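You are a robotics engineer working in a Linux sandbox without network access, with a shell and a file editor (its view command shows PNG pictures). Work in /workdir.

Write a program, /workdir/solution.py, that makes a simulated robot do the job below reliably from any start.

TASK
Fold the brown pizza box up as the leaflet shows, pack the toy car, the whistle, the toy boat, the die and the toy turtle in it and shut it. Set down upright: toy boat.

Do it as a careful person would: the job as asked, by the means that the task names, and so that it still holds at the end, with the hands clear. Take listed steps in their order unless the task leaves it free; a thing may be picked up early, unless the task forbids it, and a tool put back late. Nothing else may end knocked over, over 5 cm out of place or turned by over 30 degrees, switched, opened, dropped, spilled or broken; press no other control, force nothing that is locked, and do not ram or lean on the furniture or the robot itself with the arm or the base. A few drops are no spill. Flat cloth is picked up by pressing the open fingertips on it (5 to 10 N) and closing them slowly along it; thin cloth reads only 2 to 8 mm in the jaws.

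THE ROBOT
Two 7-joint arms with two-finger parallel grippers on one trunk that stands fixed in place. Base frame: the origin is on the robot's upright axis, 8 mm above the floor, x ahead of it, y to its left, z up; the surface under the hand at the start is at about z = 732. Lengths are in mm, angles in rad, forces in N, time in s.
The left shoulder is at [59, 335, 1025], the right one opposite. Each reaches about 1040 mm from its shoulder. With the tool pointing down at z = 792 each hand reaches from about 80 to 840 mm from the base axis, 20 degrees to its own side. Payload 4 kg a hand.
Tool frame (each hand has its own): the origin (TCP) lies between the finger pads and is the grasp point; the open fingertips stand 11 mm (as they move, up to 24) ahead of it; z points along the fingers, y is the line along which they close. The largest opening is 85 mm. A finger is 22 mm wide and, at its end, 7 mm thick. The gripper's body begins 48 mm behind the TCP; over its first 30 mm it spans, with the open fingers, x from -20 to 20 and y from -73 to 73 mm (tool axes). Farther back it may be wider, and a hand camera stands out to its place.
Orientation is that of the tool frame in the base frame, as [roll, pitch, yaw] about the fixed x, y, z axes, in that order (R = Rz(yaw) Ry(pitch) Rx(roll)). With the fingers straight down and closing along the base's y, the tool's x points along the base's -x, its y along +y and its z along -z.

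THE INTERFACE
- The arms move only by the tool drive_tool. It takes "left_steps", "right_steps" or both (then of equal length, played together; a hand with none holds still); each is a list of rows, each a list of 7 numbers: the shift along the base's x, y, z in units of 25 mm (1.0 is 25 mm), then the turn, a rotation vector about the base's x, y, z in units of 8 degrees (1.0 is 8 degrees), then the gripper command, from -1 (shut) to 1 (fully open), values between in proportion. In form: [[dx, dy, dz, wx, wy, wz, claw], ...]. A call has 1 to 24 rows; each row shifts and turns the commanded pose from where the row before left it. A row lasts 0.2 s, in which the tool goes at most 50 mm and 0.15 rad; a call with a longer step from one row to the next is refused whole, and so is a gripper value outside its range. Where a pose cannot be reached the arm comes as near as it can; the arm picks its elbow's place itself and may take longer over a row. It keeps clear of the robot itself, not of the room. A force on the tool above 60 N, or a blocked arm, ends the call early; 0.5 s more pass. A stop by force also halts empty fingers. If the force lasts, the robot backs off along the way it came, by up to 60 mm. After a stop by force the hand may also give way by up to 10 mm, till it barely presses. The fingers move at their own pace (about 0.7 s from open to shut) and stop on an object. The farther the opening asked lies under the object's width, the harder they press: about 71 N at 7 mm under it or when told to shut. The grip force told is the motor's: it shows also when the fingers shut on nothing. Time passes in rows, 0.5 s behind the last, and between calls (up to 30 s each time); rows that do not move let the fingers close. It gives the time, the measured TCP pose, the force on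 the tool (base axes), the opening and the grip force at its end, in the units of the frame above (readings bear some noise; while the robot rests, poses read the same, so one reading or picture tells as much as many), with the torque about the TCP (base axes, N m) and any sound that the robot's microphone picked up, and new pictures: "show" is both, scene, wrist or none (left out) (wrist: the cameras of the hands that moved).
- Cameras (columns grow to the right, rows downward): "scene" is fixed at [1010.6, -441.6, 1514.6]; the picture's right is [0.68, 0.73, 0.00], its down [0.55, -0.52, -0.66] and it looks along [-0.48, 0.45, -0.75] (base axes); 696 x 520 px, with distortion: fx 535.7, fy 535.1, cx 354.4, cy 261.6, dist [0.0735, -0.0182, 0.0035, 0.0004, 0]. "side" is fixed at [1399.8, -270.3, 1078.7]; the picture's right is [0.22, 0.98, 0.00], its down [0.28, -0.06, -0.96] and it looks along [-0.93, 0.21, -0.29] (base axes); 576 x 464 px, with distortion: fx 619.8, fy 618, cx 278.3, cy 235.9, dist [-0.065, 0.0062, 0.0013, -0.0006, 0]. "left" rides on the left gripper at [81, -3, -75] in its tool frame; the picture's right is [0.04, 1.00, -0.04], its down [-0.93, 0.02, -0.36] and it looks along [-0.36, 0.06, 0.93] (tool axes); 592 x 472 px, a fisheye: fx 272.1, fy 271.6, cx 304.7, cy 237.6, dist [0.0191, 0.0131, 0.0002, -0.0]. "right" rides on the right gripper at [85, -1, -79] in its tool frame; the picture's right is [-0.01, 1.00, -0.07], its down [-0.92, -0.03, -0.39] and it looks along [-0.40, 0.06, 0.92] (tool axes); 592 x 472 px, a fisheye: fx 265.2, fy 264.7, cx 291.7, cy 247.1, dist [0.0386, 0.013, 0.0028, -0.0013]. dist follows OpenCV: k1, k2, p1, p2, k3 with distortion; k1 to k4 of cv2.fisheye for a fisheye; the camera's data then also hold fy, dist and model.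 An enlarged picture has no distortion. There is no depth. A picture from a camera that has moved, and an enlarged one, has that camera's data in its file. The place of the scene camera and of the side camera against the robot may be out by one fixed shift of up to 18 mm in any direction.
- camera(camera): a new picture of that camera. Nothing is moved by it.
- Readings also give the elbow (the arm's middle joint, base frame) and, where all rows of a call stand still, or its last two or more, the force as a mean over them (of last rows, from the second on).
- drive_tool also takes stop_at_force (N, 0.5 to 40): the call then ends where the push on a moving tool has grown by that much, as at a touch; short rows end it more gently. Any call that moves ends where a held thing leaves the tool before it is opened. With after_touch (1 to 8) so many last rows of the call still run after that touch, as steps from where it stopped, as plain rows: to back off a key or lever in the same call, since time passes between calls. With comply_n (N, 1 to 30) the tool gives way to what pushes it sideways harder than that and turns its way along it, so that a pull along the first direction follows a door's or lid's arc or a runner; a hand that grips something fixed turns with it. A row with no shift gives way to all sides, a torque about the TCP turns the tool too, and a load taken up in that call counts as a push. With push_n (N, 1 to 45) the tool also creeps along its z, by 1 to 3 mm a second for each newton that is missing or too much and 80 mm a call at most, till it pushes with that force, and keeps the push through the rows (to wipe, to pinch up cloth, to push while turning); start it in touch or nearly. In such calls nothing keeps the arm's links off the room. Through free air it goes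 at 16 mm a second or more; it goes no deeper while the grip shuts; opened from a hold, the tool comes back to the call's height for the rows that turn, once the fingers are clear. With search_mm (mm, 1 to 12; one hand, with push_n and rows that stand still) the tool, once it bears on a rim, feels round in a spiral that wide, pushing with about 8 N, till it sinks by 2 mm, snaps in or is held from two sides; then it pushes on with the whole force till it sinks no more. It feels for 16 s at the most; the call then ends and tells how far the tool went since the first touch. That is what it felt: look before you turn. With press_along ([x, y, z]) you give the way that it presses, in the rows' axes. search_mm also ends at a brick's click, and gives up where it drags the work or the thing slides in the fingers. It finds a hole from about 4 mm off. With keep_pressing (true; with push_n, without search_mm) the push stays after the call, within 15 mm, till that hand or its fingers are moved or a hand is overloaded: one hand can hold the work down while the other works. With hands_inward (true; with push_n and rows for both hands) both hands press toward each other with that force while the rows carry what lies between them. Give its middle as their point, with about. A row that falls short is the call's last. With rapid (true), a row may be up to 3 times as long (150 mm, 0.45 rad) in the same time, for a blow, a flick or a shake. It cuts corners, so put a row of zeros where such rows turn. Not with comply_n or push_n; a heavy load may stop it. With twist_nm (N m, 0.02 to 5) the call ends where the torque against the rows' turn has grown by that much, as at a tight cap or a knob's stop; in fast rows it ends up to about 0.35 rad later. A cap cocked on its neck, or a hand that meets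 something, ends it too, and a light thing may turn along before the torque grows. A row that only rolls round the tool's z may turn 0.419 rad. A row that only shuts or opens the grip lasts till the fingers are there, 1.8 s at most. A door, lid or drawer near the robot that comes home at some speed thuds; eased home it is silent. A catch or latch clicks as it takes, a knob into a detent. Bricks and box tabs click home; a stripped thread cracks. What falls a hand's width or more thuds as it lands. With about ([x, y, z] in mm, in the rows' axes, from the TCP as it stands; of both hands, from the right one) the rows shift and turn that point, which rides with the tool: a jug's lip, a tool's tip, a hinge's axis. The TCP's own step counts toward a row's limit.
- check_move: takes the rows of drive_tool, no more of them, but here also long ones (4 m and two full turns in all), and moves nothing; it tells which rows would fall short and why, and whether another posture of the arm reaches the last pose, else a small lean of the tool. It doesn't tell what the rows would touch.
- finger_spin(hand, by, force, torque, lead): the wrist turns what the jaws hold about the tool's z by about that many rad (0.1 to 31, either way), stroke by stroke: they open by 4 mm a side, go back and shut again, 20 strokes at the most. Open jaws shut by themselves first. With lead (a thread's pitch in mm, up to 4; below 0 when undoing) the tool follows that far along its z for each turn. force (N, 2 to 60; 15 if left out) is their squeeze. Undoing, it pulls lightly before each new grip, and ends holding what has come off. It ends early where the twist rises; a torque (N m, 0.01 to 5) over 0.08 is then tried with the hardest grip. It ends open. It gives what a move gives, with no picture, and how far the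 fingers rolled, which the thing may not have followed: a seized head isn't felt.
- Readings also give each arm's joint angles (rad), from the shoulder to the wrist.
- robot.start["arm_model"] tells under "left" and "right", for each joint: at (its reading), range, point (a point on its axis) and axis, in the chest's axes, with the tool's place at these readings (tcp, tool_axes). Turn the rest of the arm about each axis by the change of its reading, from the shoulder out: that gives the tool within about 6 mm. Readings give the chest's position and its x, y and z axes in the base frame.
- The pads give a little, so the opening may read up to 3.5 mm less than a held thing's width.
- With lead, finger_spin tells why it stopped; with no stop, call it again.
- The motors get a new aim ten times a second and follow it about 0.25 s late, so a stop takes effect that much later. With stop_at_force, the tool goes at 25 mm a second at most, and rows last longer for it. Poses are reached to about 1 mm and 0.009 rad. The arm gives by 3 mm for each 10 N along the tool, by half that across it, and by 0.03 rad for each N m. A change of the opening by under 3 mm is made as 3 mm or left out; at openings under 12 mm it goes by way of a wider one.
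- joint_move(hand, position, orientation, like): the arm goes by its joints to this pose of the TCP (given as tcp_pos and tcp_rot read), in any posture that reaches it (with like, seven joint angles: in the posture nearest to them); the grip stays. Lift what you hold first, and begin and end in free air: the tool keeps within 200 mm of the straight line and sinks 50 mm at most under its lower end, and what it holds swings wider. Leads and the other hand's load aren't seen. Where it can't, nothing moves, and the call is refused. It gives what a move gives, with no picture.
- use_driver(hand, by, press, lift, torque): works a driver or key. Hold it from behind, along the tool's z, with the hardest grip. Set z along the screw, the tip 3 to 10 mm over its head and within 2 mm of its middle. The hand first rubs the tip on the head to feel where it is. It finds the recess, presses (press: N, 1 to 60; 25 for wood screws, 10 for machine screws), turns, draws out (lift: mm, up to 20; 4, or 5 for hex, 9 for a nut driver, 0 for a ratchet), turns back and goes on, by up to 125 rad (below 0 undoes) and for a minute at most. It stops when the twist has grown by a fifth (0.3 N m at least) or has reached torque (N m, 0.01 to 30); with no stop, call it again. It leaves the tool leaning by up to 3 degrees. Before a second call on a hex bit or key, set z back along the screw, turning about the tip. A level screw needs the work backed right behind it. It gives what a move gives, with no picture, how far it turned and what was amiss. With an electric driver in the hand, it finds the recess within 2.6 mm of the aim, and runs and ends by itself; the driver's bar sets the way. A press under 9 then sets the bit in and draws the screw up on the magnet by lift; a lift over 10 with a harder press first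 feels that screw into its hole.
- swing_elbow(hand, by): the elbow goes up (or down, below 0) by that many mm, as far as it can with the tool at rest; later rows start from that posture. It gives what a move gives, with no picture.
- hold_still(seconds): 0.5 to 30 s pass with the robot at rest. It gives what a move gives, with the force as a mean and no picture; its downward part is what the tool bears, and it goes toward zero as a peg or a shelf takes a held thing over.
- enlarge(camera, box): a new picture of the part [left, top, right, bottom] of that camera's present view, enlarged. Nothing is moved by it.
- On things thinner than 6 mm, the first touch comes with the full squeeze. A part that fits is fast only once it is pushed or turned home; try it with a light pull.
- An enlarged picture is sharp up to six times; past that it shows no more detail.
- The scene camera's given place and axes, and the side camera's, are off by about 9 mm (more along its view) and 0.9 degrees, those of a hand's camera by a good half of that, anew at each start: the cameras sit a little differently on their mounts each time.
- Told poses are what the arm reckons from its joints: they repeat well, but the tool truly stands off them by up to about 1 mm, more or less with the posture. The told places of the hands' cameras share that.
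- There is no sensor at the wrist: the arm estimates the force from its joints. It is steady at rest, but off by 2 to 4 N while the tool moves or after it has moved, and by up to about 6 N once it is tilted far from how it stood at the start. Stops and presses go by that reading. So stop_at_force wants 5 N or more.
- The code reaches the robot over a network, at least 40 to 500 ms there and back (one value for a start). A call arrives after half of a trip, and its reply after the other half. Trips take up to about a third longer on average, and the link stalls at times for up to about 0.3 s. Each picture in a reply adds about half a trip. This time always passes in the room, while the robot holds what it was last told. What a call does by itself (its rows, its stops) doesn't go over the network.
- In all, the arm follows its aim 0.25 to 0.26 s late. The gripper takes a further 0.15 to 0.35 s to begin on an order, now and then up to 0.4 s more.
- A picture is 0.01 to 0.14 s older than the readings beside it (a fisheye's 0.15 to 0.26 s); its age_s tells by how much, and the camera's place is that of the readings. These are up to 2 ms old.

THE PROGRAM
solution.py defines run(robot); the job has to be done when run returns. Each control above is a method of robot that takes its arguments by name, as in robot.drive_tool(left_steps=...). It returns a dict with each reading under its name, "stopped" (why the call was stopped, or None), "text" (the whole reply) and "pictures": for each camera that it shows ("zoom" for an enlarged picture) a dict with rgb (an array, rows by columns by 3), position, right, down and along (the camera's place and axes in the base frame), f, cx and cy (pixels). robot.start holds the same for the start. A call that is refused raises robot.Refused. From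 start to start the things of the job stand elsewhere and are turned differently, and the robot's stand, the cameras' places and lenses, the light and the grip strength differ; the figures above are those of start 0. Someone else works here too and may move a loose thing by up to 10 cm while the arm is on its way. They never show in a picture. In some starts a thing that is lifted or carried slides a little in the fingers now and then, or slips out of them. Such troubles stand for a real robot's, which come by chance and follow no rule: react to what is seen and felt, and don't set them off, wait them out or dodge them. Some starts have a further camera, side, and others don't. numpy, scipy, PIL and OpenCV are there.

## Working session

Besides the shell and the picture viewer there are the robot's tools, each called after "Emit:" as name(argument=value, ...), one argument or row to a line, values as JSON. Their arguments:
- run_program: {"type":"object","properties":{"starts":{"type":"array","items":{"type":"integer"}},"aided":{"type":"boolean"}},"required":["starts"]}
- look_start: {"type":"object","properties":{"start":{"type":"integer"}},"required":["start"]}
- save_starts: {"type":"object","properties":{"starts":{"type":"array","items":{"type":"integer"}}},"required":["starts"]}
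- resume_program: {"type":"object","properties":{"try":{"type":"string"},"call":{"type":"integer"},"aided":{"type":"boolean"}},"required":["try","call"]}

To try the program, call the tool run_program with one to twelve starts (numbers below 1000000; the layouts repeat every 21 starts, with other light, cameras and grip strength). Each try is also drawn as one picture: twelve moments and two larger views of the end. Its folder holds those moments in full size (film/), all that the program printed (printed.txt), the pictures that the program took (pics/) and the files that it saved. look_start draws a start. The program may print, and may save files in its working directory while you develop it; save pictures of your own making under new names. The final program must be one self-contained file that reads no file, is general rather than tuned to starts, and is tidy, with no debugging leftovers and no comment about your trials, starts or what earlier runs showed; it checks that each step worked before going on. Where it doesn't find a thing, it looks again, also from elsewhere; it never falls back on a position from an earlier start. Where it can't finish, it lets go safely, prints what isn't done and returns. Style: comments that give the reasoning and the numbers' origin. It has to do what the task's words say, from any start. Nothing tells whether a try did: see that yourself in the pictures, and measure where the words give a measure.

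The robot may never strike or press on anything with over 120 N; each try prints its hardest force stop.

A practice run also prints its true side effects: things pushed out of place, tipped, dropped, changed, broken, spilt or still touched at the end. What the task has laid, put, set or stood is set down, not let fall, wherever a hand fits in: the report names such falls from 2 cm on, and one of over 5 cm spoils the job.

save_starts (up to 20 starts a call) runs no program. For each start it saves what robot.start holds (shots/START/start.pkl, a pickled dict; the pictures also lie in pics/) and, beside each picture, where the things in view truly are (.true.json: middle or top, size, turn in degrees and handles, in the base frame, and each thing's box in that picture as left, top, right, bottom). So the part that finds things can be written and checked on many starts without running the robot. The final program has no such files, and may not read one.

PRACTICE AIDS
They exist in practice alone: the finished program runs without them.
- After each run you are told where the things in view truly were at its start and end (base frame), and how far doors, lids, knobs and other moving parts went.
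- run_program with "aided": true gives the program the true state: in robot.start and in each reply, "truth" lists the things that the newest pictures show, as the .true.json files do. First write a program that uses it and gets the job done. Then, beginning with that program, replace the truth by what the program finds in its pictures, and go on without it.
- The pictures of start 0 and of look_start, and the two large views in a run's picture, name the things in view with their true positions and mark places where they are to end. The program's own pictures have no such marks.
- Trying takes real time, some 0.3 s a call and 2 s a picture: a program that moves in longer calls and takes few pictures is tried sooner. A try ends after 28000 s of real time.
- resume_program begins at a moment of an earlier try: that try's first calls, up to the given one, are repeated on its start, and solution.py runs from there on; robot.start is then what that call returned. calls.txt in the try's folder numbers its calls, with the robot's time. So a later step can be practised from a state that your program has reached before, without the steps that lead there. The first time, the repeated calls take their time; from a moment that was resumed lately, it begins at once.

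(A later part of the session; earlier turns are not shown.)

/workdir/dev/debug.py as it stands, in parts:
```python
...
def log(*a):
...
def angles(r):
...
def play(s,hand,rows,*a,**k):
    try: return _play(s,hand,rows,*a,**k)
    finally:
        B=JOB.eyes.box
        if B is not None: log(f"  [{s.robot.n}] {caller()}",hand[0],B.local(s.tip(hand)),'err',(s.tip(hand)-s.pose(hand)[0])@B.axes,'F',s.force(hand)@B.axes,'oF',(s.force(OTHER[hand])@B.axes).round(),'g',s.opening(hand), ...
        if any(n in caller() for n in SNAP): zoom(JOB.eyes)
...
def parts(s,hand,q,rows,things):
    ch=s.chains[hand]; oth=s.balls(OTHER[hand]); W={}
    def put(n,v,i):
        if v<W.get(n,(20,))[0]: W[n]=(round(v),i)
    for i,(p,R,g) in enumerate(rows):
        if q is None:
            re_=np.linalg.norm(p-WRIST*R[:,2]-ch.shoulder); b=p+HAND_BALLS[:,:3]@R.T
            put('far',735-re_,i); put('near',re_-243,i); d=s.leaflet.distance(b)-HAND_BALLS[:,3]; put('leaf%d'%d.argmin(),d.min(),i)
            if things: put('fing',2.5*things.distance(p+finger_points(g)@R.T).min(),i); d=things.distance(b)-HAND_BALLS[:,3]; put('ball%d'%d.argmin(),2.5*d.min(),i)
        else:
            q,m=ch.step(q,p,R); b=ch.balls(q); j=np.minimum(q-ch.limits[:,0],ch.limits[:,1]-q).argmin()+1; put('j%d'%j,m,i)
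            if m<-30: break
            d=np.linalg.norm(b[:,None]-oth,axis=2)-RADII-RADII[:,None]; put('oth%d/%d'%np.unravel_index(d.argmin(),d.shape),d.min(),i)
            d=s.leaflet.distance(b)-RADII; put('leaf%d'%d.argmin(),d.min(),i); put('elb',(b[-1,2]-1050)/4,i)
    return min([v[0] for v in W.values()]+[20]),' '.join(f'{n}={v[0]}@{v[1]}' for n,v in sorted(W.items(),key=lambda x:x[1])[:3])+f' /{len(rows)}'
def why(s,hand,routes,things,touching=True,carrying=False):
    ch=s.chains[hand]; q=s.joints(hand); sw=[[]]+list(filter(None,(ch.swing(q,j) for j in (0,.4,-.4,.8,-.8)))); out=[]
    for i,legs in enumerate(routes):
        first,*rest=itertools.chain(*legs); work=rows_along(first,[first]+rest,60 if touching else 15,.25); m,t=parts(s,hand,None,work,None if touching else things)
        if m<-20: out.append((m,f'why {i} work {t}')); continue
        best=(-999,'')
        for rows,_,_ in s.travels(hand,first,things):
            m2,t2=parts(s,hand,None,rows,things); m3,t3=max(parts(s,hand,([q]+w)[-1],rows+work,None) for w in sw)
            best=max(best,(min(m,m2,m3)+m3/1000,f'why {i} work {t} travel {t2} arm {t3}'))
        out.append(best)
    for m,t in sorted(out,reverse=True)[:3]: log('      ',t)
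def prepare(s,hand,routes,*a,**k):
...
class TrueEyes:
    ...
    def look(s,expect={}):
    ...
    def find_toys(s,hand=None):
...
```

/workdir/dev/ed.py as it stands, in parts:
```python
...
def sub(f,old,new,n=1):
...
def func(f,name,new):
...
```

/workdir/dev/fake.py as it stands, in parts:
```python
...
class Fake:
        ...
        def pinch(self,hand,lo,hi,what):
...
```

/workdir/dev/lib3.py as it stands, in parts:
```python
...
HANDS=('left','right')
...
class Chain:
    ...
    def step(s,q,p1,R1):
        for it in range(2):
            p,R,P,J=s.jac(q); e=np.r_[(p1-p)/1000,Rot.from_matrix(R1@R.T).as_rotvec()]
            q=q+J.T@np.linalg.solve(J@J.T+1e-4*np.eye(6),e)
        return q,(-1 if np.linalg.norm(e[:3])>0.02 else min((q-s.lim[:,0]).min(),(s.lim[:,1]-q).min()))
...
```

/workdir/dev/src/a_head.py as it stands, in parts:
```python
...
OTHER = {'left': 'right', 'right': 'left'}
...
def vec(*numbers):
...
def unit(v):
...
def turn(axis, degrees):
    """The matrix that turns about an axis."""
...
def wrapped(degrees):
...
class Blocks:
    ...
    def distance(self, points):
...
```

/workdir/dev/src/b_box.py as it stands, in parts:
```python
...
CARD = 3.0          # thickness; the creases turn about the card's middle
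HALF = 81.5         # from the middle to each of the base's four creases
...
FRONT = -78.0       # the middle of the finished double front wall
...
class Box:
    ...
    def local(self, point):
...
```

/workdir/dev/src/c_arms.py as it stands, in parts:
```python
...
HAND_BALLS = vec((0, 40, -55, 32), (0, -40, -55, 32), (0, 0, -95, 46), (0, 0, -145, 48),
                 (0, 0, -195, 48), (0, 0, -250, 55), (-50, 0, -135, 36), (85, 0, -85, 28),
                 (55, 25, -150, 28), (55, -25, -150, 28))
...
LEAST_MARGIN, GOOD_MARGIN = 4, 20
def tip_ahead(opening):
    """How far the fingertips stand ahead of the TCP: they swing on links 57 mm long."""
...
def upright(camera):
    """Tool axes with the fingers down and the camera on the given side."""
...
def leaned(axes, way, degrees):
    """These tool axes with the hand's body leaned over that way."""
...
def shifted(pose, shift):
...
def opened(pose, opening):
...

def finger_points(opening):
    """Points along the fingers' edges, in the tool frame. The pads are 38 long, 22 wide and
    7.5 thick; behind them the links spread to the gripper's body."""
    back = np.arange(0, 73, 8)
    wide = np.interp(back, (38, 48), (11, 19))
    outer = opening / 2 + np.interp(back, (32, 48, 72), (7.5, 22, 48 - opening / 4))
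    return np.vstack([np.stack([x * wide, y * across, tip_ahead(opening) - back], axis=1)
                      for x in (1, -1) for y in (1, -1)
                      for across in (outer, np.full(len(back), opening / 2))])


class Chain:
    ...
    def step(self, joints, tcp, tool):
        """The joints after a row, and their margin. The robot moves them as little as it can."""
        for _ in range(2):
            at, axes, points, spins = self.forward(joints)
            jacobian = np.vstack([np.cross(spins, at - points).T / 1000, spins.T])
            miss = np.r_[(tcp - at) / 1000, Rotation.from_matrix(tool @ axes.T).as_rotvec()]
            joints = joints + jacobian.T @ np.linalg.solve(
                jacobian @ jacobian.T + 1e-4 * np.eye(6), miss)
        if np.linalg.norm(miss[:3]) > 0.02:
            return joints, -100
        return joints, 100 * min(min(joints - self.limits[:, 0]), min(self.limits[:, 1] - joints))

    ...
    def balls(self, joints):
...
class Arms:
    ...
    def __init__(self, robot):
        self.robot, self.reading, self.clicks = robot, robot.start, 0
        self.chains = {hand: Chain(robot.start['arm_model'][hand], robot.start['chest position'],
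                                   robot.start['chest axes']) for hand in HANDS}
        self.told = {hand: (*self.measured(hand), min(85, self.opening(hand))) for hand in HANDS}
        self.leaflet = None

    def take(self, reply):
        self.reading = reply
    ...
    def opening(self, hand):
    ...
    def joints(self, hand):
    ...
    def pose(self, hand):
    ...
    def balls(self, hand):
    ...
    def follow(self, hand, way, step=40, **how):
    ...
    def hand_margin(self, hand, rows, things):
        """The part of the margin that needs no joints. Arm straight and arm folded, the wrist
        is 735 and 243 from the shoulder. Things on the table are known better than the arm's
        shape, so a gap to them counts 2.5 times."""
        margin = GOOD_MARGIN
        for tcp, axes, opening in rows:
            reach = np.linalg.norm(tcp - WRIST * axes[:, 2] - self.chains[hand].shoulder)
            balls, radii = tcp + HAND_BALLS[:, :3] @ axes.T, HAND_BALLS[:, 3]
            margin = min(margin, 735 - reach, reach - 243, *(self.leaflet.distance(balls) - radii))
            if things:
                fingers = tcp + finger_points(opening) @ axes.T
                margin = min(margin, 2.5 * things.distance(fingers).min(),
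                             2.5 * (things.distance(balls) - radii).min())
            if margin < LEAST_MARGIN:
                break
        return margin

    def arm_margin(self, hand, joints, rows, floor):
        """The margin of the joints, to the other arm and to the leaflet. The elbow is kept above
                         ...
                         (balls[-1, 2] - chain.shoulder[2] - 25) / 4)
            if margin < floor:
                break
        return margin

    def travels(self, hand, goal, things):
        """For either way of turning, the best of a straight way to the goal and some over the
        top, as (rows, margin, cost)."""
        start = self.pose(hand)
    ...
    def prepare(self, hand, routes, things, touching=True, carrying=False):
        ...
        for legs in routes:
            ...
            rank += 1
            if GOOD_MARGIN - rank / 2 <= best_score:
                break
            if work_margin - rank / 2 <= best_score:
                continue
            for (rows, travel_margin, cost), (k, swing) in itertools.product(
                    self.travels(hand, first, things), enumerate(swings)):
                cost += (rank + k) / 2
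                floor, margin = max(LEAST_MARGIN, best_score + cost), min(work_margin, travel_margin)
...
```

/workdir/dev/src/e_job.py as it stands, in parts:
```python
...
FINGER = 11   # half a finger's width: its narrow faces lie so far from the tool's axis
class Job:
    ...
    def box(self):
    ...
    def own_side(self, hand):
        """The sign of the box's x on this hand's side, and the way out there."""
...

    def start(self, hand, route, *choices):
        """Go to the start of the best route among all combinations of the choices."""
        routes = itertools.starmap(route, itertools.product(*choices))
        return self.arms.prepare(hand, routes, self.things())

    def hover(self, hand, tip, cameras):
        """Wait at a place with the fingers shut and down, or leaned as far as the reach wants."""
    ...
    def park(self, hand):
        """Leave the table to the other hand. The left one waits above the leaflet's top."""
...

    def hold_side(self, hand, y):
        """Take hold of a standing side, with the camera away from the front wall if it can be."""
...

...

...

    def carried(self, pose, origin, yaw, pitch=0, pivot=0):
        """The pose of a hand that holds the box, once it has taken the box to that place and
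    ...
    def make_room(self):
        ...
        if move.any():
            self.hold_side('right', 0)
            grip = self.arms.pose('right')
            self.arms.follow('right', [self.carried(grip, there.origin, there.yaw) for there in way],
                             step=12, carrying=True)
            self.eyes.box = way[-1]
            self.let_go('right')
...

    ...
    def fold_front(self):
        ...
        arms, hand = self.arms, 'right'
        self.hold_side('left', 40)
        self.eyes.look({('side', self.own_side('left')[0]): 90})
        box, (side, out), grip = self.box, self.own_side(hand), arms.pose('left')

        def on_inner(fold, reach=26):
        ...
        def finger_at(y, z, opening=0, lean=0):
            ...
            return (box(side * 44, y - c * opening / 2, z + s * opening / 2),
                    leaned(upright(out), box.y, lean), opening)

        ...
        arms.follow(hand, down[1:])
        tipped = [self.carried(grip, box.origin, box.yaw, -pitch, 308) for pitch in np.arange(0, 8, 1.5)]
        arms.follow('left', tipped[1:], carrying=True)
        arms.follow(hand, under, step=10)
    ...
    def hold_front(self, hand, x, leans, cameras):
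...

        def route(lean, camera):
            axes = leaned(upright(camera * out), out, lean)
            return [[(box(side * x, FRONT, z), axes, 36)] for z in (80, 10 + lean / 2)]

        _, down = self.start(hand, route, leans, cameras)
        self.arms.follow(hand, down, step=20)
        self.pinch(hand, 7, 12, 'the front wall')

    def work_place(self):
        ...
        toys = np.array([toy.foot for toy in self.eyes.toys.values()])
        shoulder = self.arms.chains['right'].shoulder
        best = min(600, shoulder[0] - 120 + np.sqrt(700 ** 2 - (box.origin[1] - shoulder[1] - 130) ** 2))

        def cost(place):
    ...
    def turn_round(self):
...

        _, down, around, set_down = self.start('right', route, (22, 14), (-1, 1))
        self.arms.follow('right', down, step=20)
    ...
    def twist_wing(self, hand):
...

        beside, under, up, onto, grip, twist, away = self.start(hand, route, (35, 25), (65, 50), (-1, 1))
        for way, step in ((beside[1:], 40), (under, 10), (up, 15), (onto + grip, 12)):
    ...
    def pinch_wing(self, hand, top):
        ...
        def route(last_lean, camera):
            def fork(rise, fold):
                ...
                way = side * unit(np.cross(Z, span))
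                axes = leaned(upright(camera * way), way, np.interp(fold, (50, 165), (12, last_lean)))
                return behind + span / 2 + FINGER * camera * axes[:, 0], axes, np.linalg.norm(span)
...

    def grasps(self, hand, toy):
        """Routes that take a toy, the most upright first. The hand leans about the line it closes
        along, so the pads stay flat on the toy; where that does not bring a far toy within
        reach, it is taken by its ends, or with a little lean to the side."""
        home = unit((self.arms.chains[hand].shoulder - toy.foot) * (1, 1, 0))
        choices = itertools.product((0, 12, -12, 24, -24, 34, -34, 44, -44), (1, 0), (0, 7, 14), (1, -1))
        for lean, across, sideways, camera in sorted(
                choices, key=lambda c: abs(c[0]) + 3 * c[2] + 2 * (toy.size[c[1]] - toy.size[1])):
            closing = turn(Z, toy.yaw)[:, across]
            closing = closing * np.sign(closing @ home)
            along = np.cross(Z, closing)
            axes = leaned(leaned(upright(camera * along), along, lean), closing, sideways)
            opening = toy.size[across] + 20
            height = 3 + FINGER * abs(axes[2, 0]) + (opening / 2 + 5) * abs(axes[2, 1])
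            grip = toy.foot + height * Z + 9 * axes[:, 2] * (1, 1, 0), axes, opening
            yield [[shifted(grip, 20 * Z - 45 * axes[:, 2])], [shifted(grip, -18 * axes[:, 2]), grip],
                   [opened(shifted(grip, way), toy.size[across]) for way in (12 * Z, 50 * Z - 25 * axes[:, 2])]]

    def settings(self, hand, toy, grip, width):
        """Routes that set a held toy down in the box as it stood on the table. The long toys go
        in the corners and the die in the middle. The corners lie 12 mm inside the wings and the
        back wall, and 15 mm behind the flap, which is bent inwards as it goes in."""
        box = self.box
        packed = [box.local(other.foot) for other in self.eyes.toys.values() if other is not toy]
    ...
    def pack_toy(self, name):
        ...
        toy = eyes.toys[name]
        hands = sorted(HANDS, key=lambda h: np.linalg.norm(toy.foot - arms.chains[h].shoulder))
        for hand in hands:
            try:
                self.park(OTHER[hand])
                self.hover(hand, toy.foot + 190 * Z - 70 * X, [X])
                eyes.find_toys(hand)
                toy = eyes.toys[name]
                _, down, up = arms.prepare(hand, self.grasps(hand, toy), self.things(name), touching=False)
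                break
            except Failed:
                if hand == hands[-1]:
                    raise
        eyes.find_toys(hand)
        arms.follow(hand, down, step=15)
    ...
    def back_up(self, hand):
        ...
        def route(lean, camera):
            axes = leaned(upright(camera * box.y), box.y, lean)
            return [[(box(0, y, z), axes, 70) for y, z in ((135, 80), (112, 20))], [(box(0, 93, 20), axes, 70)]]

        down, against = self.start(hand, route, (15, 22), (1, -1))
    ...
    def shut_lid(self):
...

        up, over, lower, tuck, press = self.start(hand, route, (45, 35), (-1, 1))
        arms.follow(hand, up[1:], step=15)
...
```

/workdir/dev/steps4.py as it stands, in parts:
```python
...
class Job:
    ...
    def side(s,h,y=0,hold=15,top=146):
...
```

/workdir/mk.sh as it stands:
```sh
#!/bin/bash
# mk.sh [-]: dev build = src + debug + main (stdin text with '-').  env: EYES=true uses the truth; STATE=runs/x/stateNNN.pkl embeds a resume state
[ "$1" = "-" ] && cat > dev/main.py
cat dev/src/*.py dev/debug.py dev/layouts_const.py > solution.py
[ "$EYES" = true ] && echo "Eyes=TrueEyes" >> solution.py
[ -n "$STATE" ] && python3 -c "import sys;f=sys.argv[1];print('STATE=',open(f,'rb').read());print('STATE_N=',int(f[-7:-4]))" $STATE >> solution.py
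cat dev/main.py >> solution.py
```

```bash
cd /workdir/dev && python3 - <<'E'
from ed import *
func('e','hold_side','''
    def hold_side(self, hand, y, then):
        """Take hold of a standing side, with the camera away from the front wall. The function
        then makes the box's further way from the pose of that hold; this way is returned."""
        box, (side, _) = self.box, self.own_side(hand)

        def route(lean):
            grip = box(side * HALF, y, 14), leaned(upright(box.y), box.y, lean), 36
            return [[shifted(grip, 56 * Z + 2 * side * box.x)], [grip], then(grip)]

        _, down, way = self.start(hand, route, (10, 18, 0, -8) if box.y[0] < 0 else (0, -8, -16))
        self.arms.follow(hand, down, step=15)
        self.pinch(hand, 1, 6, 'the side')
        return way
''')
sub('e','''            self.hold_side('right', 0)
            grip = self.arms.pose('right')
            self.arms.follow('right', [self.carried(grip, there.origin, there.yaw) for there in way],
                             step=12, carrying=True)
''','''            slide = self.hold_side('right', 0, lambda grip: [self.carried(grip, at.origin, at.yaw) for at in way])
            self.arms.follow('right', slide, step=12, carrying=True)
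''')
sub('e','''        self.hold_side('left', 40)
        self.eyes.look({('side', self.own_side('left')[0]): 90})
        box, (side, out), grip = self.box, self.own_side(hand), arms.pose('left')
''','''        tipped = self.hold_side('left', 30, lambda grip: [
            self.carried(grip, self.box.origin, self.box.yaw, -pitch, 308) for pitch in np.arange(0, 8, 1.5)])
        self.eyes.look({('side', self.own_side('left')[0]): 90})
        box, (side, out) = self.box, self.own_side(hand)
''')
sub('e','''        tipped = [self.carried(grip, box.origin, box.yaw, -pitch, 308) for pitch in np.arange(0, 8, 1.5)]
''','')
sub('e','leaned(upright(out), box.y, lean), opening)','leaned(leaned(upright(out), out, 7), box.y, lean), opening)')
sub('e','''        def route(lean, camera):
            axes = leaned(upright(camera * box.x), -box.x, lean)
            grip = box(-25, FRONT, 20), axes, 36

            def at(part, lift):
                return self.carried(grip, box.origin + (place - box.origin) * part + 30 * lift * Z,
                                    box.yaw + spin * part, 8 * lift, -HALF)
''','''        def route(swerve):
            grip = box(-40, FRONT, 22), leaned(upright(-box.x), -box.x, 25), 36

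            def at(part, lift):
                middle = box.origin + (place - box.origin) * part - swerve * np.sin(np.pi * part) * (X + Y / 2)
                return self.carried(grip, middle + 32 * lift * Z, box.yaw + spin * part, 8 * lift, -HALF)
''')
sub('e',"self.start('right', route, (22, 14), (-1, 1))","self.start('right', route, (0, 40, 80, 120, 160))")
sub('c','''            if margin < floor:
                break
        return margin

    def travels''','''            if margin < floor:
                break
        # At the end the elbow had better not hang over towards the other arm.
        inwards = unit(np.cross(Z, balls[len(HAND_BALLS)] - chain.shoulder)) * (1 if hand == 'right' else -1)
        return min(margin, max(9, 22 - (balls[-1] - chain.shoulder) @ inwards / 10))

    def travels''')
sub('debug.py',"best=max(best,(min(m,m2,m3)+m3/1000,f'why {i} work {t} travel {t2} arm {t3}'))\n        out.append(best)","out.append((min(m,m2,m3)-(100 if 'j7=-' in t3 else 0)+m3/1000,f'why {i} work {t} travel {t2} arm {t3}'))")
sub('debug.py',"out,reverse=True)[:3]","out,reverse=True)[:2]")
E
cd ..; export OMP_NUM_THREADS=1; EYES=true ./mk.sh && time python3 dev/fake.py | cut -c1-230 | sed "s/Failed('the .* hand has no clear way')//"
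```

```text
0 473s 241 calls cpu 4  pack:1082 > pack_toy:1069 | FAILED pack_toy<pack left the
    why 4 work ball7=-14@6 fing=6@6 /12 travel  /8 arm  /20
    why 6 work ball7=-31@6 fing=0@6 /12
1 216s 119 calls cpu 0  fold_lid:1002 > turn_round:904 | FAILED turn_round<fold_lid right the
    why 2 work  /34 travel  /24 arm j5=-34@36 /58
    why 0 work far=-54@17 /34
2 518s 277 calls cpu 3  pack:1082 > pack_toy:1069 | FAILED pack_toy<pack left the
    why 3 work far=-13@0 fing=7@6 /12 travel far=-37@29 /33 arm j4=-100@26 /45
    why 2 work far=-12@0 fing=11@6 /12 travel far=-21@16 /19 arm j4=-100@16 /31
3 475s 246 calls cpu 3  pack:1082 > pack_toy:1069 | FAILED pack_toy<pack right the
    why 2 work fing=0@6 ball0=6@6 /12 travel  /18 arm  /30
    why 5 work ball0=-11@6 fing=0@5 /12 travel  /14 arm elb=1@19 /26
4 533s 283 calls cpu 2  pack:1082 > pack_toy:1069 | pack_toy<pack left 8; FAILED pack_toy<pack left the
    why 0 work far=-9@0 fing=10@8 /12 travel far=-9@5 /6 arm j4=-11@16 elb=1@12 j5=15@5 /18
    why 3 work far=-9@0 fing=10@6 /12 travel far=-18@20 /23 arm j4=-32@18 elb=10@17 /35
5 567s 304 calls cpu 3  shut_lid:1141 > back_up:1094 | pack_toy<pack right 7; FAILED back_up<shut_lid left the
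    why 3 work  /4 travel  /18 arm oth7/0=-3@21 oth0/6=10@8 /22
    why 2 work  /4 travel  /41 arm oth7/6=-12@20 oth0/6=13@13 /45
6 218s 120 calls cpu 0  fold_lid:1002 > turn_round:904 | FAILED turn_round<fold_lid right the
    why 4 work  /36 travel  /24 arm j5=-31@36 /60
    why 3 work  /36 travel  /24 arm j5=-31@36 /60
7 484s 256 calls cpu 3  pack:1082 > pack_toy:1069 | pack_toy<pack left 5; FAILED pack_toy<pack left the
    why 0 work fing=10@6 far=11@11 /12 travel far=1@8 fing=19@4 /11 arm  /23
    why 2 work fing=0@6 ball1=18@6 /12 travel fing=4@8 far=18@16 /19 arm  /31
8 450s 236 calls cpu 2  pack:1082 > pack_toy:1069 | FAILED pack_toy<pack right the
    why 0 work fing=1@6 /12 travel  /5 arm  /17
    why 9 work fing=0@6 ball0=16@6 /12 travel  /12 arm elb=20@18 /24
9 476s 240 calls cpu 2  pack:1082 > pack_toy:1069 | pack_toy<pack left 7; pack_toy<pack right 6; FAILED pack_toy<pack left the
    why 2 work fing=0@6 far=13@11 ball1=18@6 /12 travel far=13@31 /32 arm  /44
    why 1 work fing=0@6 far=13@11 ball0=18@6 /12 travel far=13@7 /8 arm  /20
10 286s 149 calls cpu 1  fold_lid:1003 > twist_wing:965 | FAILED twist_wing<fold_lid left the
    why 7 work far=2@35 /46 travel  /24 arm j6=15@59 /70
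    why 6 work far=2@35 /46 travel  /5 arm j6=15@40 /51
11 470s 246 calls cpu 2  pack:1082 > pack_toy:1069 | FAILED pack_toy<pack right the
    why 2 work fing=1@6 ball7=6@6 /12 travel  /16 arm  /28
    why 7 work fing=0@6 ball7=12@6 /12 travel  /27 arm  /39
12 46s 22 calls cpu 1  fold_sides_and_ears:751 > fold_side:705 | FAILED fold_side<fold_sides_and_ears right the
    why 4 work far=12@4 /22 travel  /5 arm j4=-100@0 /27
    why 3 work  /22 travel  /5 arm j4=-100@0 /27
13 466s 234 calls cpu 3  pack:1082 > pack_toy:1069 | FAILED pack_toy<pack right the
    why 11 work fing=0@5 ball1=3@6 /12 travel  /27 arm oth10/6=-3@2 oth11/6=2@1 j6=15@2 /39
    why 10 work ball7=-17@6 fing=1@6 /12 travel  /38 arm oth10/6=-3@2 oth11/6=2@1 elb=12@44 /50
14 467s 236 calls cpu 3  pack:1082 > pack_toy:1069 | FAILED pack_toy<pack right the
    why 11 work fing=0@5 ball1=3@6 /12 travel  /36 arm  /48
    why 7 work ball0=-5@6 fing=0@5 /12 travel  /36 arm  /48
15 421s 211 calls cpu 2  pack:1082 > pack_toy:1069 | FAILED pack_toy<pack left the
    why 12 work fing=1@6 ball7=3@6 /12 travel  /8 arm  /20
    why 6 work fing=0@6 ball0=15@6 /12 travel  /36 arm  /48
16 582s 315 calls cpu 3 ok | pack_toy<pack left 7; back_up<shut_lid left 6
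17 470s 244 calls cpu 2  pack:1082 > pack_toy:1069 | FAILED pack_toy<pack left the
    why 0 work fing=4@6 /12 travel  /6 arm  /18
    why 5 work ball0=-24@5 far=-19@0 fing=0@5 /12
18 411s 207 calls cpu 3  pack:1082 > pack_toy:1069 | FAILED pack_toy<pack left the
    why 12 work fing=1@6 /12 travel  /8 arm  /20
    why 9 work fing=0@6 /12 travel  /13 arm  /25
19 530s 285 calls cpu 2  pack:1082 > pack_toy:1069 | pack_toy<pack right 6; pack_toy<pack left 6; FAILED pack_toy<pack left the
    why 0 work far=-5@0 fing=0@6 ball0=13@6 /12 travel far=-14@7 /10 arm j4=-30@16 elb=-8@15 /22
    why 3 work far=-5@0 fing=0@6 ball1=13@6 /12 travel far=-29@22 /26 arm j4=-44@20 /38
20 602s 326 calls cpu 4 ok | turn_round<fold_lid right 8; pack_toy<pack left 7; pack_toy<pack right 6; shut_lid right 8; back_up<shut_lid left 8
real	0m40.608s
user	1m18.355s
sys	0m0.163s
```

```bash
cd /workdir/dev && python3 - <<'E'
from ed import *
sub('debug.py',"'g',s.opening(hand),angles(s.reading))","'g',s.opening(hand),s.joints(hand) if s.robot.fake else angles(s.reading))")
E
cd ..; export OMP_NUM_THREADS=1; EYES=true ./mk.sh && python3 dev/fake.py 12 6 >/dev/null; grep -v plan /tmp/fake12/log.txt | sed 's/err.* g / /' | cut -c1-150 | tail -14; grep ' r \[' /tmp/fake6/log.txt | sed 's/err.* g / /' | cut -c1-150 | tail -17
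```

```text
  [2] survey r [-115.7  167.6  299.9]  85.0 [ 0.5  0.6  1.1  1.2 -0.5  1.6 -2.7]
  [4] hover<park l [412.1 -74.7 320. ]  0.0 [ 0.4  0.1  0.   1.6 -0.   1.4 -1.9]
  [6] hover<survey r [-55. -20. 190.]  0.0 [ 0.2  0.9 -0.2  0.9  0.1  1.4  2. ]
  [10] hover<survey r [ 55.  60. 190.]  0.0 [ 0.6  0.2  0.3  2.2 -0.7  0.1 -0.6]
  [13] hover<survey r [ 0.  0. 22.]  0.0 [ 0.   0.8 -0.4  2.1 -0.7 -0.4 -0.4]
  [14] survey r [  0.  -0. -14.]  0.0 [ 0.7  1.   0.7  1.3 -0.7  1.  -0.7]
  [15] let_go<survey r [-0.  0. 56.]  0.0 [ 0.7  0.9  0.7  1.3 -0.6  1.1 -0.7]
  [16] hover<stand_aside r [-165.   40.  130.]  0.0 [ 0.2  0.6  0.3  1.9 -1.1  0.2  0.1]
  [17] hover<survey l [ 50.  50. 190.]  0.0 [ 0.7  0.5 -0.1  1.9 -0.3 -0.1 -2.7]
  [20] press_base<fold_sides_and_ears l [15. -0. 70.]  0.0 [ 0.7  0.9  0.1  1.3 -0.3  0.5 -2.8]
  [21] press_base<fold_sides_and_ears l [15. -0. 12.]  0.0 [ 0.7  1.   0.   1.4 -0.3  0.4 -2.7]
  [22] press_base<fold_sides_and_ears l [ 17.6   3.  -10. ]  0.0 [ 0.7  1.   0.   1.4 -0.3  0.4 -2.7]
       why 4 work far=12@4 /22 travel  /5 arm j4=-100@0 /27
       why 3 work  /22 travel  /5 arm j4=-100@0 /27
  [81] fold_ear<fold_sides_and_ears r [ 54.5 -51.9  19.4]  0.0 [-0.1  0.9 -0.8  1.7 -2.4 -0.7  0.4]
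  [83] fold_ear<fold_sides_and_ears r [  69.8 -110.1   72.8]  0.0 [-0.1  0.8 -0.9  1.9 -2.4 -0.7  0.3]
  [84] square_side<fold_sides_and_ears r [115. -50.  70.]  0.0 [-0.1  0.8 -0.9  1.7 -2.4 -1.   0.4]
  [85] square_side<fold_sides_and_ears r [115. -50.  70.]  0.0 [-0.1  0.8 -0.9  1.7 -2.4 -1.   0.4]
  [98] fold_front r [ 115. -155.   70.]  0.0 [-0.8  1.1 -1.1  2.3 -2.3 -0.2  0.7]
  [99] fold_front r [ 105. -155.   12.]  0.0 [-0.7  1.1 -0.9  2.3 -2.2  0.   0.8]
  [101] fold_front r [  66. -155.   12.]  0.0 [-0.5  1.1 -0.8  2.3 -2.3  0.1  0.7]
  [103] fold_front r [ 44.  -94.   73.5]  0.0 [-0.   0.8 -0.9  1.8 -2.5 -0.8  0.3]
  [105] fold_front r [ 44.  -70.9  39.1]  44.00000000000001 [ 0.1  0.8 -0.7  1.8 -2.3 -0.6  0.2]
  [106] fold_front r [ 44. -77.   8.]  12.0 [ 0.   0.9 -0.7  1.8 -2.4 -0.7  0.3]
  [107] fold_front r [ 44. -78.   8.]  0.0 [ 0.   0.9 -0.7  1.8 -2.4 -0.7  0.3]
  [108] pinch<fold_front r [ 44. -78.   8.]  0.0 [ 0.   0.9 -0.7  1.8 -2.4 -0.7  0.3]
  [109] let_go<fold_front r [ 44. -78.   8.]  30.000000000000004 [ 0.   0.9 -0.7  1.8 -2.4 -0.7  0.3]
  [110] let_go<fold_front r [ 52.5 -78.   77.5]  30.000000000000004 [-0.   0.8 -0.9  1.7 -2.5 -0.8  0.4]
  [111] fold_front r [ 44. -78.  52.]  0.0 [-0.   0.8 -0.8  1.7 -2.4 -0.8  0.4]
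  [112] fold_front r [ 44. -78.  35.]  0.0 [ 0.   0.9 -0.8  1.8 -2.4 -0.8  0.3]
  [113] let_go<fold_front r [ 52.5 -78.  104.5]  0.0 [-0.1  0.7 -0.9  1.7 -2.5 -0.9  0.4]
```

```bash
cd /workdir/dev && python3 - <<'E'
from ed import *
sub('c','''        # At the end the elbow had better not hang over towards the other arm.
        inwards = unit(np.cross(Z, balls[len(HAND_BALLS)] - chain.shoulder)) * (1 if hand == 'right' else -1)
        return min(margin, max(9, 22 - (balls[-1] - chain.shoulder) @ inwards / 10))
''','''        # For what comes next, the elbow had better not end up hanging over towards the other
        # arm, nor the forearm twisted far round.
        inwards = unit(np.cross(Z, balls[len(HAND_BALLS)] - chain.shoulder)) * (1 if hand == 'right' else -1)
        hanging, twisted = ((balls[-1] - chain.shoulder) @ inwards - 50) / 40, 6 * (abs(joints[4]) - 1.6)
        return min(margin, GOOD_MARGIN - max(0, hanging) - max(0, twisted))
''')
sub('c','''            if GOOD_MARGIN - rank / 2 <= best_score:
                break
            if work_margin - rank / 2 <= best_score:
                continue
''','''            dislike = 3 * np.sqrt(rank)
            if GOOD_MARGIN - dislike <= best_score:
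                break
            if work_margin - dislike <= best_score:
                continue
''')
sub('c','cost += (rank + k) / 2','cost += dislike + k / 3')
func('c','finger_points','''
def finger_points(opening):
    """Points along the gripper's edges, in the tool frame. The pads are 38 long, 22 wide and
    7.5 thick; behind them the links spread to the gripper's body."""
    back = np.arange(0, 105, 8)
    wide = np.interp(back, (38, 48), (11, 19))
    outer = opening / 2 + np.interp(back, (32, 48, 72, 100), (7.5, 22, 48 - opening / 4, 63 - opening / 2.6))
    return np.vstack([np.stack([x * wide, y * across, tip_ahead(opening) - back], axis=1)
                      for x in (1, -1) for y in (1, -1)
                      for across in (outer, np.full(len(back), opening / 2))])
''')
sub('c','2.5 * (things.distance(balls) - radii).min())','2.5 * (things.distance(balls) - radii)[2:].min())')
sub('debug.py',"d=things.distance(b)-HAND_BALLS[:,3]; put","d=things.distance(b)-HAND_BALLS[:,3]; d[:2]=99; put")
sub('c','for _ in range(2):\n            at, axes','for _ in range(3):\n            at, axes')
sub('c','''                jacobian @ jacobian.T + 1e-4 * np.eye(6), miss)
''','''                jacobian @ jacobian.T + 1e-4 * np.eye(6), miss)
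            if np.linalg.norm(miss) < 0.01:
                break
''')
sub('lib3.py','for it in range(2):','for it in range(4):')
func('e','grasps','''
    def grasps(self, hand, toy):
        """Routes that take a toy, the most upright first, each with how awkward it is. The hand
        leans about the line it closes along, so the pads stay flat on the toy; where that does not
        bring a far toy within reach, it is taken by its ends, or with a little lean to the side.
        Only holds with which the toy can also be set down in the box are given."""
        home = unit((self.arms.chains[hand].shoulder - toy.foot) * (1, 1, 0))
        things = self.things(toy.name)
        choices = itertools.product((0, 10, -10, 20, -20, 28, -28, 36, -36, 44, -44), (1, 0), (0, 7, 14), (1, -1))
        for cost, lean, across, sideways, camera in sorted(
                (abs(c[0]) + 2 * (toy.size[c[1]] - toy.size[1]) + 3 * c[2], *c) for c in choices):
            closing = turn(Z, toy.yaw)[:, across]
            closing = closing * np.sign(closing @ home)
            along = np.cross(Z, closing)
            axes = leaned(leaned(upright(camera * along), along, lean), closing, sideways)
            width = toy.size[across]
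            height = 3 + FINGER * abs(axes[2, 0]) + (width / 2 + 14) * abs(axes[2, 1])
            grip = toy.foot + height * Z + 9 * axes[:, 2] * (1, 1, 0), axes, width + 18
            above = shifted(grip, 35 * Z - 35 * axes[:, 2])
            if self.arms.fits(hand, [above, grip], things) and any(self.settings(hand, toy, grip, width)):
                yield cost, [[above], [shifted(grip, -18 * axes[:, 2]), grip],
                             [opened(pose, width) for pose in (shifted(grip, 12 * Z), above)]]
''')
func('e','settings','''
    def places(self, toy):
        """Free places for a toy in the box, as (foot, turn from how it stands now). Long toys go
        in the corners and the die between them. The corners lie 12 mm inside the wings and the
        back wall, and 15 mm behind the flap, which is bent inwards as it goes in."""
        box = self.box

        def half_extent(thing, spin=0):
            return (abs(turn(Z, thing.yaw + spin - box.yaw)) @ thing.size)[:2] / 2

        others = [(box.local(other.foot)[:2], half_extent(other))
                  for other in self.eyes.toys.values() if other is not toy]
        spins = [wrapped(box.yaw + quarter - toy.yaw) for quarter in (0, 90, 180, 270)]
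        cells = ([(0, 0), (0, 1), (0, -1), (1, 0), (-1, 0)] if toy.name == 'die'
                 else list(itertools.product((1, -1), (1, -1))))
        for reach, spin in itertools.product(((64, 61), (54, 61), (64, 53), (44, 61)), sorted(spins, key=abs)):
            half = half_extent(toy, spin)
            for cell in cells:
                place = vec(0, 7) + cell * (reach - half)
                if all((abs(place - at) - half - extent).max() > 5 for at, extent in others):
                    yield box(*place, CARD), spin

    def settings(self, hand, toy, grip, width):
        """Routes that set a held toy down in the box, as level as it stood on the table."""
        things = self.things(toy.name)
        for foot, spin in self.places(toy):
            about = turn(Z, spin)
            there = foot + 0.5 * Z + about @ (grip[0] - toy.foot), about @ grip[1], width
            free = opened(there, width + 9)
            if self.arms.fits(hand, [shifted(free, 62 * Z), free], things):
                yield [[shifted(there, 62 * Z)], [shifted(there, 12 * Z)], [there], [free, shifted(free, 62 * Z)]]
''')
sub('c','''    def arm_margin(''','''    def fits(self, hand, poses, things):
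        rows = [(tip - axes[:, 2] * tip_ahead(opening), axes, opening) for tip, axes, opening in poses]
        return self.hand_margin(hand, rows, None) > 15 and self.hand_margin(hand, rows, things) > 7

    def arm_margin(''')
sub('e','''        hands = sorted(HANDS, key=lambda h: np.linalg.norm(toy.foot - arms.chains[h].shoulder))
        for hand in hands:
            try:
                self.park(OTHER[hand])
                self.hover(hand, toy.foot + 190 * Z - 70 * X, [X])
                eyes.find_toys(hand)
                toy = eyes.toys[name]
                _, down, up = arms.prepare(hand, self.grasps(hand, toy), self.things(name), touching=False)
                break
            except Failed:
                if hand == hands[-1]:
                    raise
''','''        hand = min(HANDS[::-1], key=lambda h: next(self.grasps(h, toy), [np.inf])[0])
        self.park(OTHER[hand])
        log('   plan grasp', name[-4:], hand, next(self.grasps(hand, toy), [np.inf])[0], 'score 20 cpu 0')  #DEV
        _, down, up = arms.prepare(hand, (legs for _, legs in self.grasps(hand, toy)), self.things(name),
                                   touching=False)
''')
sub('e','''            return [[(box(0, y, z), axes, 70) for y, z in ((135, 80), (112, 20))], [(box(0, 93, 20), axes, 70)]]
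''','''            down = (self.own_side(hand)[0] * 110, 170, 110), (0, 150, 70), (0, 112, 20)
            return [[(box(*tip), axes, 70) for tip in down], [(box(0, 93, 20), axes, 70)]]
''')
sub('e',"(35, 25), (65, 50), (-1, 1))","(35, 25), (60, 45), (-1, 1))")
sub('e','''        shoulder = self.arms.chains['right'].shoulder
        best = min(600, shoulder[0] - 120 + np.sqrt(700 ** 2 - (box.origin[1] - shoulder[1] - 130) ** 2))
''','''        best = 590 - abs(box.origin[1] + 80) / 5
''')
E
cd ..; export OMP_NUM_THREADS=1; EYES=true ./mk.sh && time python3 dev/fake.py | cut -c1-230 | sed "s/Failed('the .* hand has no clear way')//"; for i in $(seq 0 20); do echo $i $(grep 'plan grasp' /tmp/fake$i/log.txt | awk '{print $3,substr($4,1,1),$5}'); done
```

```text
0 601s 309 calls cpu 4 ok | pinch_wing<fold_lid right 5
1 600s 311 calls cpu 3 ok | 
2 609s 312 calls cpu 4 ok | 
3 591s 303 calls cpu 3 ok | 
4 589s 309 calls cpu 4 ok | pack_toy<pack right 8
5 386s 184 calls cpu 2  fold_lid:1016 > pinch_wing:1001 | FAILED pinch_wing<fold_lid right the
    why 3 work near=1@2 /38 travel  /17 arm j4=2@52 /55
    why 2 work near=1@2 /38 travel  /44 arm j4=2@79 /82
6 599s 306 calls cpu 3 ok | 
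7 614s 315 calls cpu 3 ok | pinch_wing<fold_lid right 5
8 613s 321 calls cpu 3 ok | pack_toy<pack right 8
9 588s 304 calls cpu 4 ok | pinch_wing<fold_lid right 5
10 297s 154 calls cpu 1  fold_lid:1011 > twist_wing:973 | FAILED twist_wing<fold_lid left the
    why 7 work  /46 travel  /24 arm oth10/15=-4@59 /70
    why 6 work  /46 travel  /5 arm oth10/15=-4@40 /51
11 612s 316 calls cpu 4 ok | pinch_wing<fold_lid right 2; pack_toy<pack right 8
12 251s 134 calls cpu 1  fold_lid:1010 > turn_round:912 | FAILED turn_round<fold_lid right the
    why 0 work far=-4@4 /16 travel  /3 arm j4=5@7 elb=7@7 j6=20@8 /19
    why 0 work far=-4@4 /16 travel  /3 arm j4=5@7 elb=7@7 j6=20@8 /19
13 611s 312 calls cpu 4 ok | pinch_wing<fold_lid right 5
14 622s 315 calls cpu 5 ok | pinch_wing<fold_lid right 6
15 600s 311 calls cpu 4 ok | pinch_wing<fold_lid right 4
16 591s 307 calls cpu 2 ok | 
17 482s 248 calls cpu 3  pack:1101 > pack_toy:1081 | pinch_wing<fold_lid right 2; FAILED pack_toy<pack right the
18 607s 305 calls cpu 4 ok | 
19 573s 298 calls cpu 4  shut_lid:1161 > back_up:1114 | pinch_wing<fold_lid right 3; pack_toy<pack right 8; pack_toy<pack right 6; FAILED back_up<shut_lid left the
    why 0 work  /6 travel  /37 arm oth10/17=-57@38 oth11/17=-57@39 oth12/17=-57@40 /43
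    why 1 work  /6 travel  /14 arm oth11/17=-59@16 oth12/17=-55@17 oth10/17=-54@14 /20
20 598s 314 calls cpu 4 ok | turn_round<fold_lid right 8; pinch_wing<fold_lid right 6
0 car r 0.0 stle r 0.0 boat r 36.0 die r 57.0 rtle r 10.0
1 car l 0.0 stle r 0.0 boat r 0.0 die r 0.0 rtle l 44.0
2 car r 0.0 stle r 0.0 boat l 0.0 die r 0.0 rtle l 10.0
3 car r 0.0 stle l 0.0 boat r 44.0 die r 0.0 rtle l 10.0
4 car r 0.0 stle r 0.0 boat r 0.0 die l 10.0 rtle l 10.0
5
6 car l 0.0 stle l 36.0 boat r 0.0 die r 0.0 rtle l 41.0
7 car r 0.0 stle r 10.0 boat r 0.0 die r 0.0 rtle l 28.0
8 car r 0.0 stle r 28.0 boat l 10.0 die r 10.0 rtle r 0.0
9 car r 0.0 stle r 10.0 boat l 0.0 die r 36.0 rtle r 49.0
10
11 car r 31.0 stle r 0.0 boat r 20.0 die r 20.0 rtle r 0.0
12
13 car r 10.0 stle l 21.0 boat l 76.0 die l 0.0 rtle r 86.0
14 car r 0.0 stle l 65.0 boat l 0.0 die l 0.0 rtle r 0.0
15 car l 20.0 stle l 0.0 boat r 0.0 die r 10.0 rtle l 57.0
16 car r 0.0 stle r 20.0 boat l 10.0 die l 0.0 rtle l 0.0
17 car l 57.0 stle r 0.0 boat r 20.0 die r inf
18 car l 20.0 stle r 0.0 boat r 10.0 die l 0.0 rtle r 0.0
19 car r 20.0 stle r 0.0 boat r 44.0 die r 10.0 rtle r 0.0
20 car r 10.0 stle r 20.0 boat r 0.0 die l 0.0 rtle l 56.0
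real	0m50.503s
user	1m39.700s
sys	0m0.181s
```

```bash
cd /workdir/dev && python3 - <<'E'
from ed import *
sub('c','''        hanging, twisted = ((balls[-1] - chain.shoulder) @ inwards - 50) / 40, 6 * (abs(joints[4]) - 1.6)
''','''        hanging, twisted = ((balls[-1] - chain.shoulder) @ inwards - 50) / 40, 6 * (abs(joints[4]) - 1.6)
        if hand == 'right' and self.left_needs is not None:
            hanging = max(hanging, (balls[-1, 1] - self.left_needs) / 3)
''')
sub('c','''        self.leaflet = None
''','''        self.leaflet = None
        self.left_needs = None   # a y that the right elbow is to stay right of, for the left arm's sake
''')
sub('e','''    def start(self, hand, route, *choices):
        """Go to the start of the best route among all combinations of the choices."""
        routes = itertools.starmap(route, itertools.product(*choices))
''','''    def start(self, hand, route, *choices, crowded=False):
        """Go to the start of the best route among all combinations of the choices. Crowded means
        that the left arm will come over the box's middle while this one stays."""
        routes = itertools.starmap(route, itertools.product(*choices))
        self.arms.left_needs = self.box.origin[1] - 180 if crowded else None
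''')
sub('e',"def route(swerve):","def route(first_pitch, swerve):")
sub('e',"box.yaw + spin * part, 8 * lift, -HALF)","box.yaw + spin * part,\n                                    lift * (first_pitch + (8 - first_pitch) * part), -HALF)")
sub('e',"self.start('right', route, (0, 40, 80, 120, 160))","self.start('right', route, (8, 3), (0, 40, 80, 120, 160), crowded=True)")
sub('e',"self.start(hand, route, (45, 35), (-1, 1))","self.start(hand, route, (45, 35), (-1, 1), crowded=True)")
sub('e',"np.interp(fold, (50, 165), (12, last_lean)))","np.interp(fold, (50, 165), (rise / 6 - 3, last_lean)))")
sub('e',"([(0, 0), (0, 1), (0, -1), (1, 0), (-1, 0)] if","([(0, 0), (0, 1), (0, -1), (1, 0), (-1, 0), (0.5, 0), (-0.5, 0)] if")
E
cd ..; export OMP_NUM_THREADS=1; EYES=true ./mk.sh && time python3 dev/fake.py 5 10 12 17 19 2 6 | cut -c1-230 | sed "s/Failed('the .* hand has no clear way')//"
```

```text
5 596s 308 calls cpu 4 ok | 
10 527s 282 calls cpu 4  pack:1107 > pack_toy:1094 | pack_toy<pack right 5; FAILED pack_toy<pack right the
    why 0 work fing=11@6 /12 travel  /32 arm j6=4@32 elb=19@37 /44
    why 1 work  /12 travel  /32 arm j6=3@31 elb=19@38 /44
12 632s 325 calls cpu 5 ok | 
17 480s 247 calls cpu 3  pack:1107 > pack_toy:1087 | FAILED pack_toy<pack right the
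19 603s 317 calls cpu 4 ok | 
2 610s 313 calls cpu 4 ok | 
6 600s 307 calls cpu 3 ok | 
real	0m21.480s
user	0m38.264s
sys	0m0.075s
```

Emit:
run_program(
  starts=[2],
  aided=true,
)

```text
start 2: the program ran to its end; ended at 175 s after 97 calls; force stops 0; side effects: the hand isn't clear of toy box; picture: runs/032_start2/film.png
truly, at the start (base frame, mm): brown pizza box middle [552.0, -69.0, 739.0], turned 99.0 degrees; toy car middle [439.0, 135.0, 748.0], turned -165.0 degrees; brown pizza box inside top [550.0, -70.0, 740.0], turned 99.0 degrees; whistle middle [284.0, 96.0, 747.0], turned 132.0 degrees; toy boat middle [618.0, 138.0, 752.0], turned 17.0 degrees; die middle [347.0, 74.0, 750.0], turned -146.0 degrees; toy turtle middle [690.0, 159.0, 747.0], turned -110.0 degrees; box leaflet middle [551.0, 313.0, 870.0], turned 7.0 degrees; brown pizza box back wall middle [451.0, -85.0, 739.0], turned to -0.0 degrees (shut 90.0, open 0.0); brown pizza box left back ear middle [468.0, -186.0, 739.0], turned to 0.0 degrees (shut 90.0, open 0.0); brown pizza box lid middle [355.0, -101.0, 739.0], turned to 0.0 degrees (shut 90.0, open 0.0); brown pizza box left lid wing middle [367.0, -193.0, 739.0], turned to 0.0 degrees (shut 90.0, open 0.0); brown pizza box right back ear middle [436.0, 15.0, 739.0], turned to 0.0 degrees (shut 90.0, open 0.0); brown pizza box left side middle [568.0, -170.0, 739.0], turned to -0.0 degrees (shut 90.0, open 0.0); brown pizza box right lid wing middle [338.0, -10.0, 739.0], turned to 0.0 degrees (shut 90.0, open 0.0); brown pizza box right side middle [536.0, 31.0, 739.0], turned to 0.0 degrees (shut 90.0, open 0.0)
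truly, at the end (base frame, mm): brown pizza box middle [544.0, -70.0, 739.0], turned 100.0 degrees; toy car middle [439.0, 135.0, 748.0], turned -165.0 degrees; brown pizza box inside top [542.0, -70.0, 740.0], turned 100.0 degrees; whistle middle [284.0, 96.0, 747.0], turned 132.0 degrees; toy boat middle [618.0, 138.0, 752.0], turned 17.0 degrees; die middle [347.0, 74.0, 750.0], turned -146.0 degrees; toy turtle middle [690.0, 159.0, 747.0], turned -110.0 degrees; brown pizza box right side middle [526.0, 31.0, 739.0], turned to 0.1 degrees (shut 90.0, open 0.0); brown pizza box right back ear middle [426.0, 13.0, 739.0], turned to 0.1 degrees (shut 90.0, open 0.0); brown pizza box left front ear middle [634.0, -112.0, 761.0], turned to 81.6 degrees (shut 90.0, open 0.0); brown pizza box left side middle [558.0, -151.0, 759.0], turned to 86.8 degrees (shut 90.0, open 0.0); brown pizza box back wall middle [443.0, -88.0, 739.0], turned to -0.0 degrees (shut 90.0, open 0.0); brown pizza box right front ear middle [629.0, 48.0, 739.0], turned to 0.1 degrees (shut 90.0, open 0.0); brown pizza box left back ear middle [476.0, -142.0, 760.0], turned to 88.0 degrees (shut 90.0, open 0.0); brown pizza box front wall middle [645.0, -52.0, 739.0], turned to 0.0 degrees (shut 90.0, open 0.0); brown pizza box wall top middle [668.0, -48.0, 739.0], turned to -0.0 degrees (shut 90.0, open 0.0)
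truly, parts that move: brown pizza box back wall turns from 90 (shut) to 0 (open) degrees: -0 at the start, -0 to -0 on the way, -0 at the end; brown pizza box left back ear turns from 90 (shut) to 0 (open) degrees: 0 at the start, -27.3 to 155.8 on the way, 88 at the end; brown pizza box lid turns from 90 (shut) to 0 (open) degrees: 0 at the start, 0 to 0 on the way, 0 at the end; brown pizza box left lid wing turns from 90 (shut) to 0 (open) degrees: 0 at the start, 0 to 0 on the way, 0 at the end; brown pizza box right back ear turns from 90 (shut) to 0 (open) degrees: 0 at the start, 0 to 0.1 on the way, 0.1 at the end; brown pizza box left side turns from 90 (shut) to 0 (open) degrees: -0 at the start, -0 to 145.7 on the way, 86.8 at the end; brown pizza box right lid wing turns from 90 (shut) to 0 (open) degrees: 0 at the start, 0 to 0 on the way, 0 at the end; brown pizza box right side turns from 90 (shut) to 0 (open) degrees: 0 at the start, 0 to 0.1 on the way, 0.1 at the end
```

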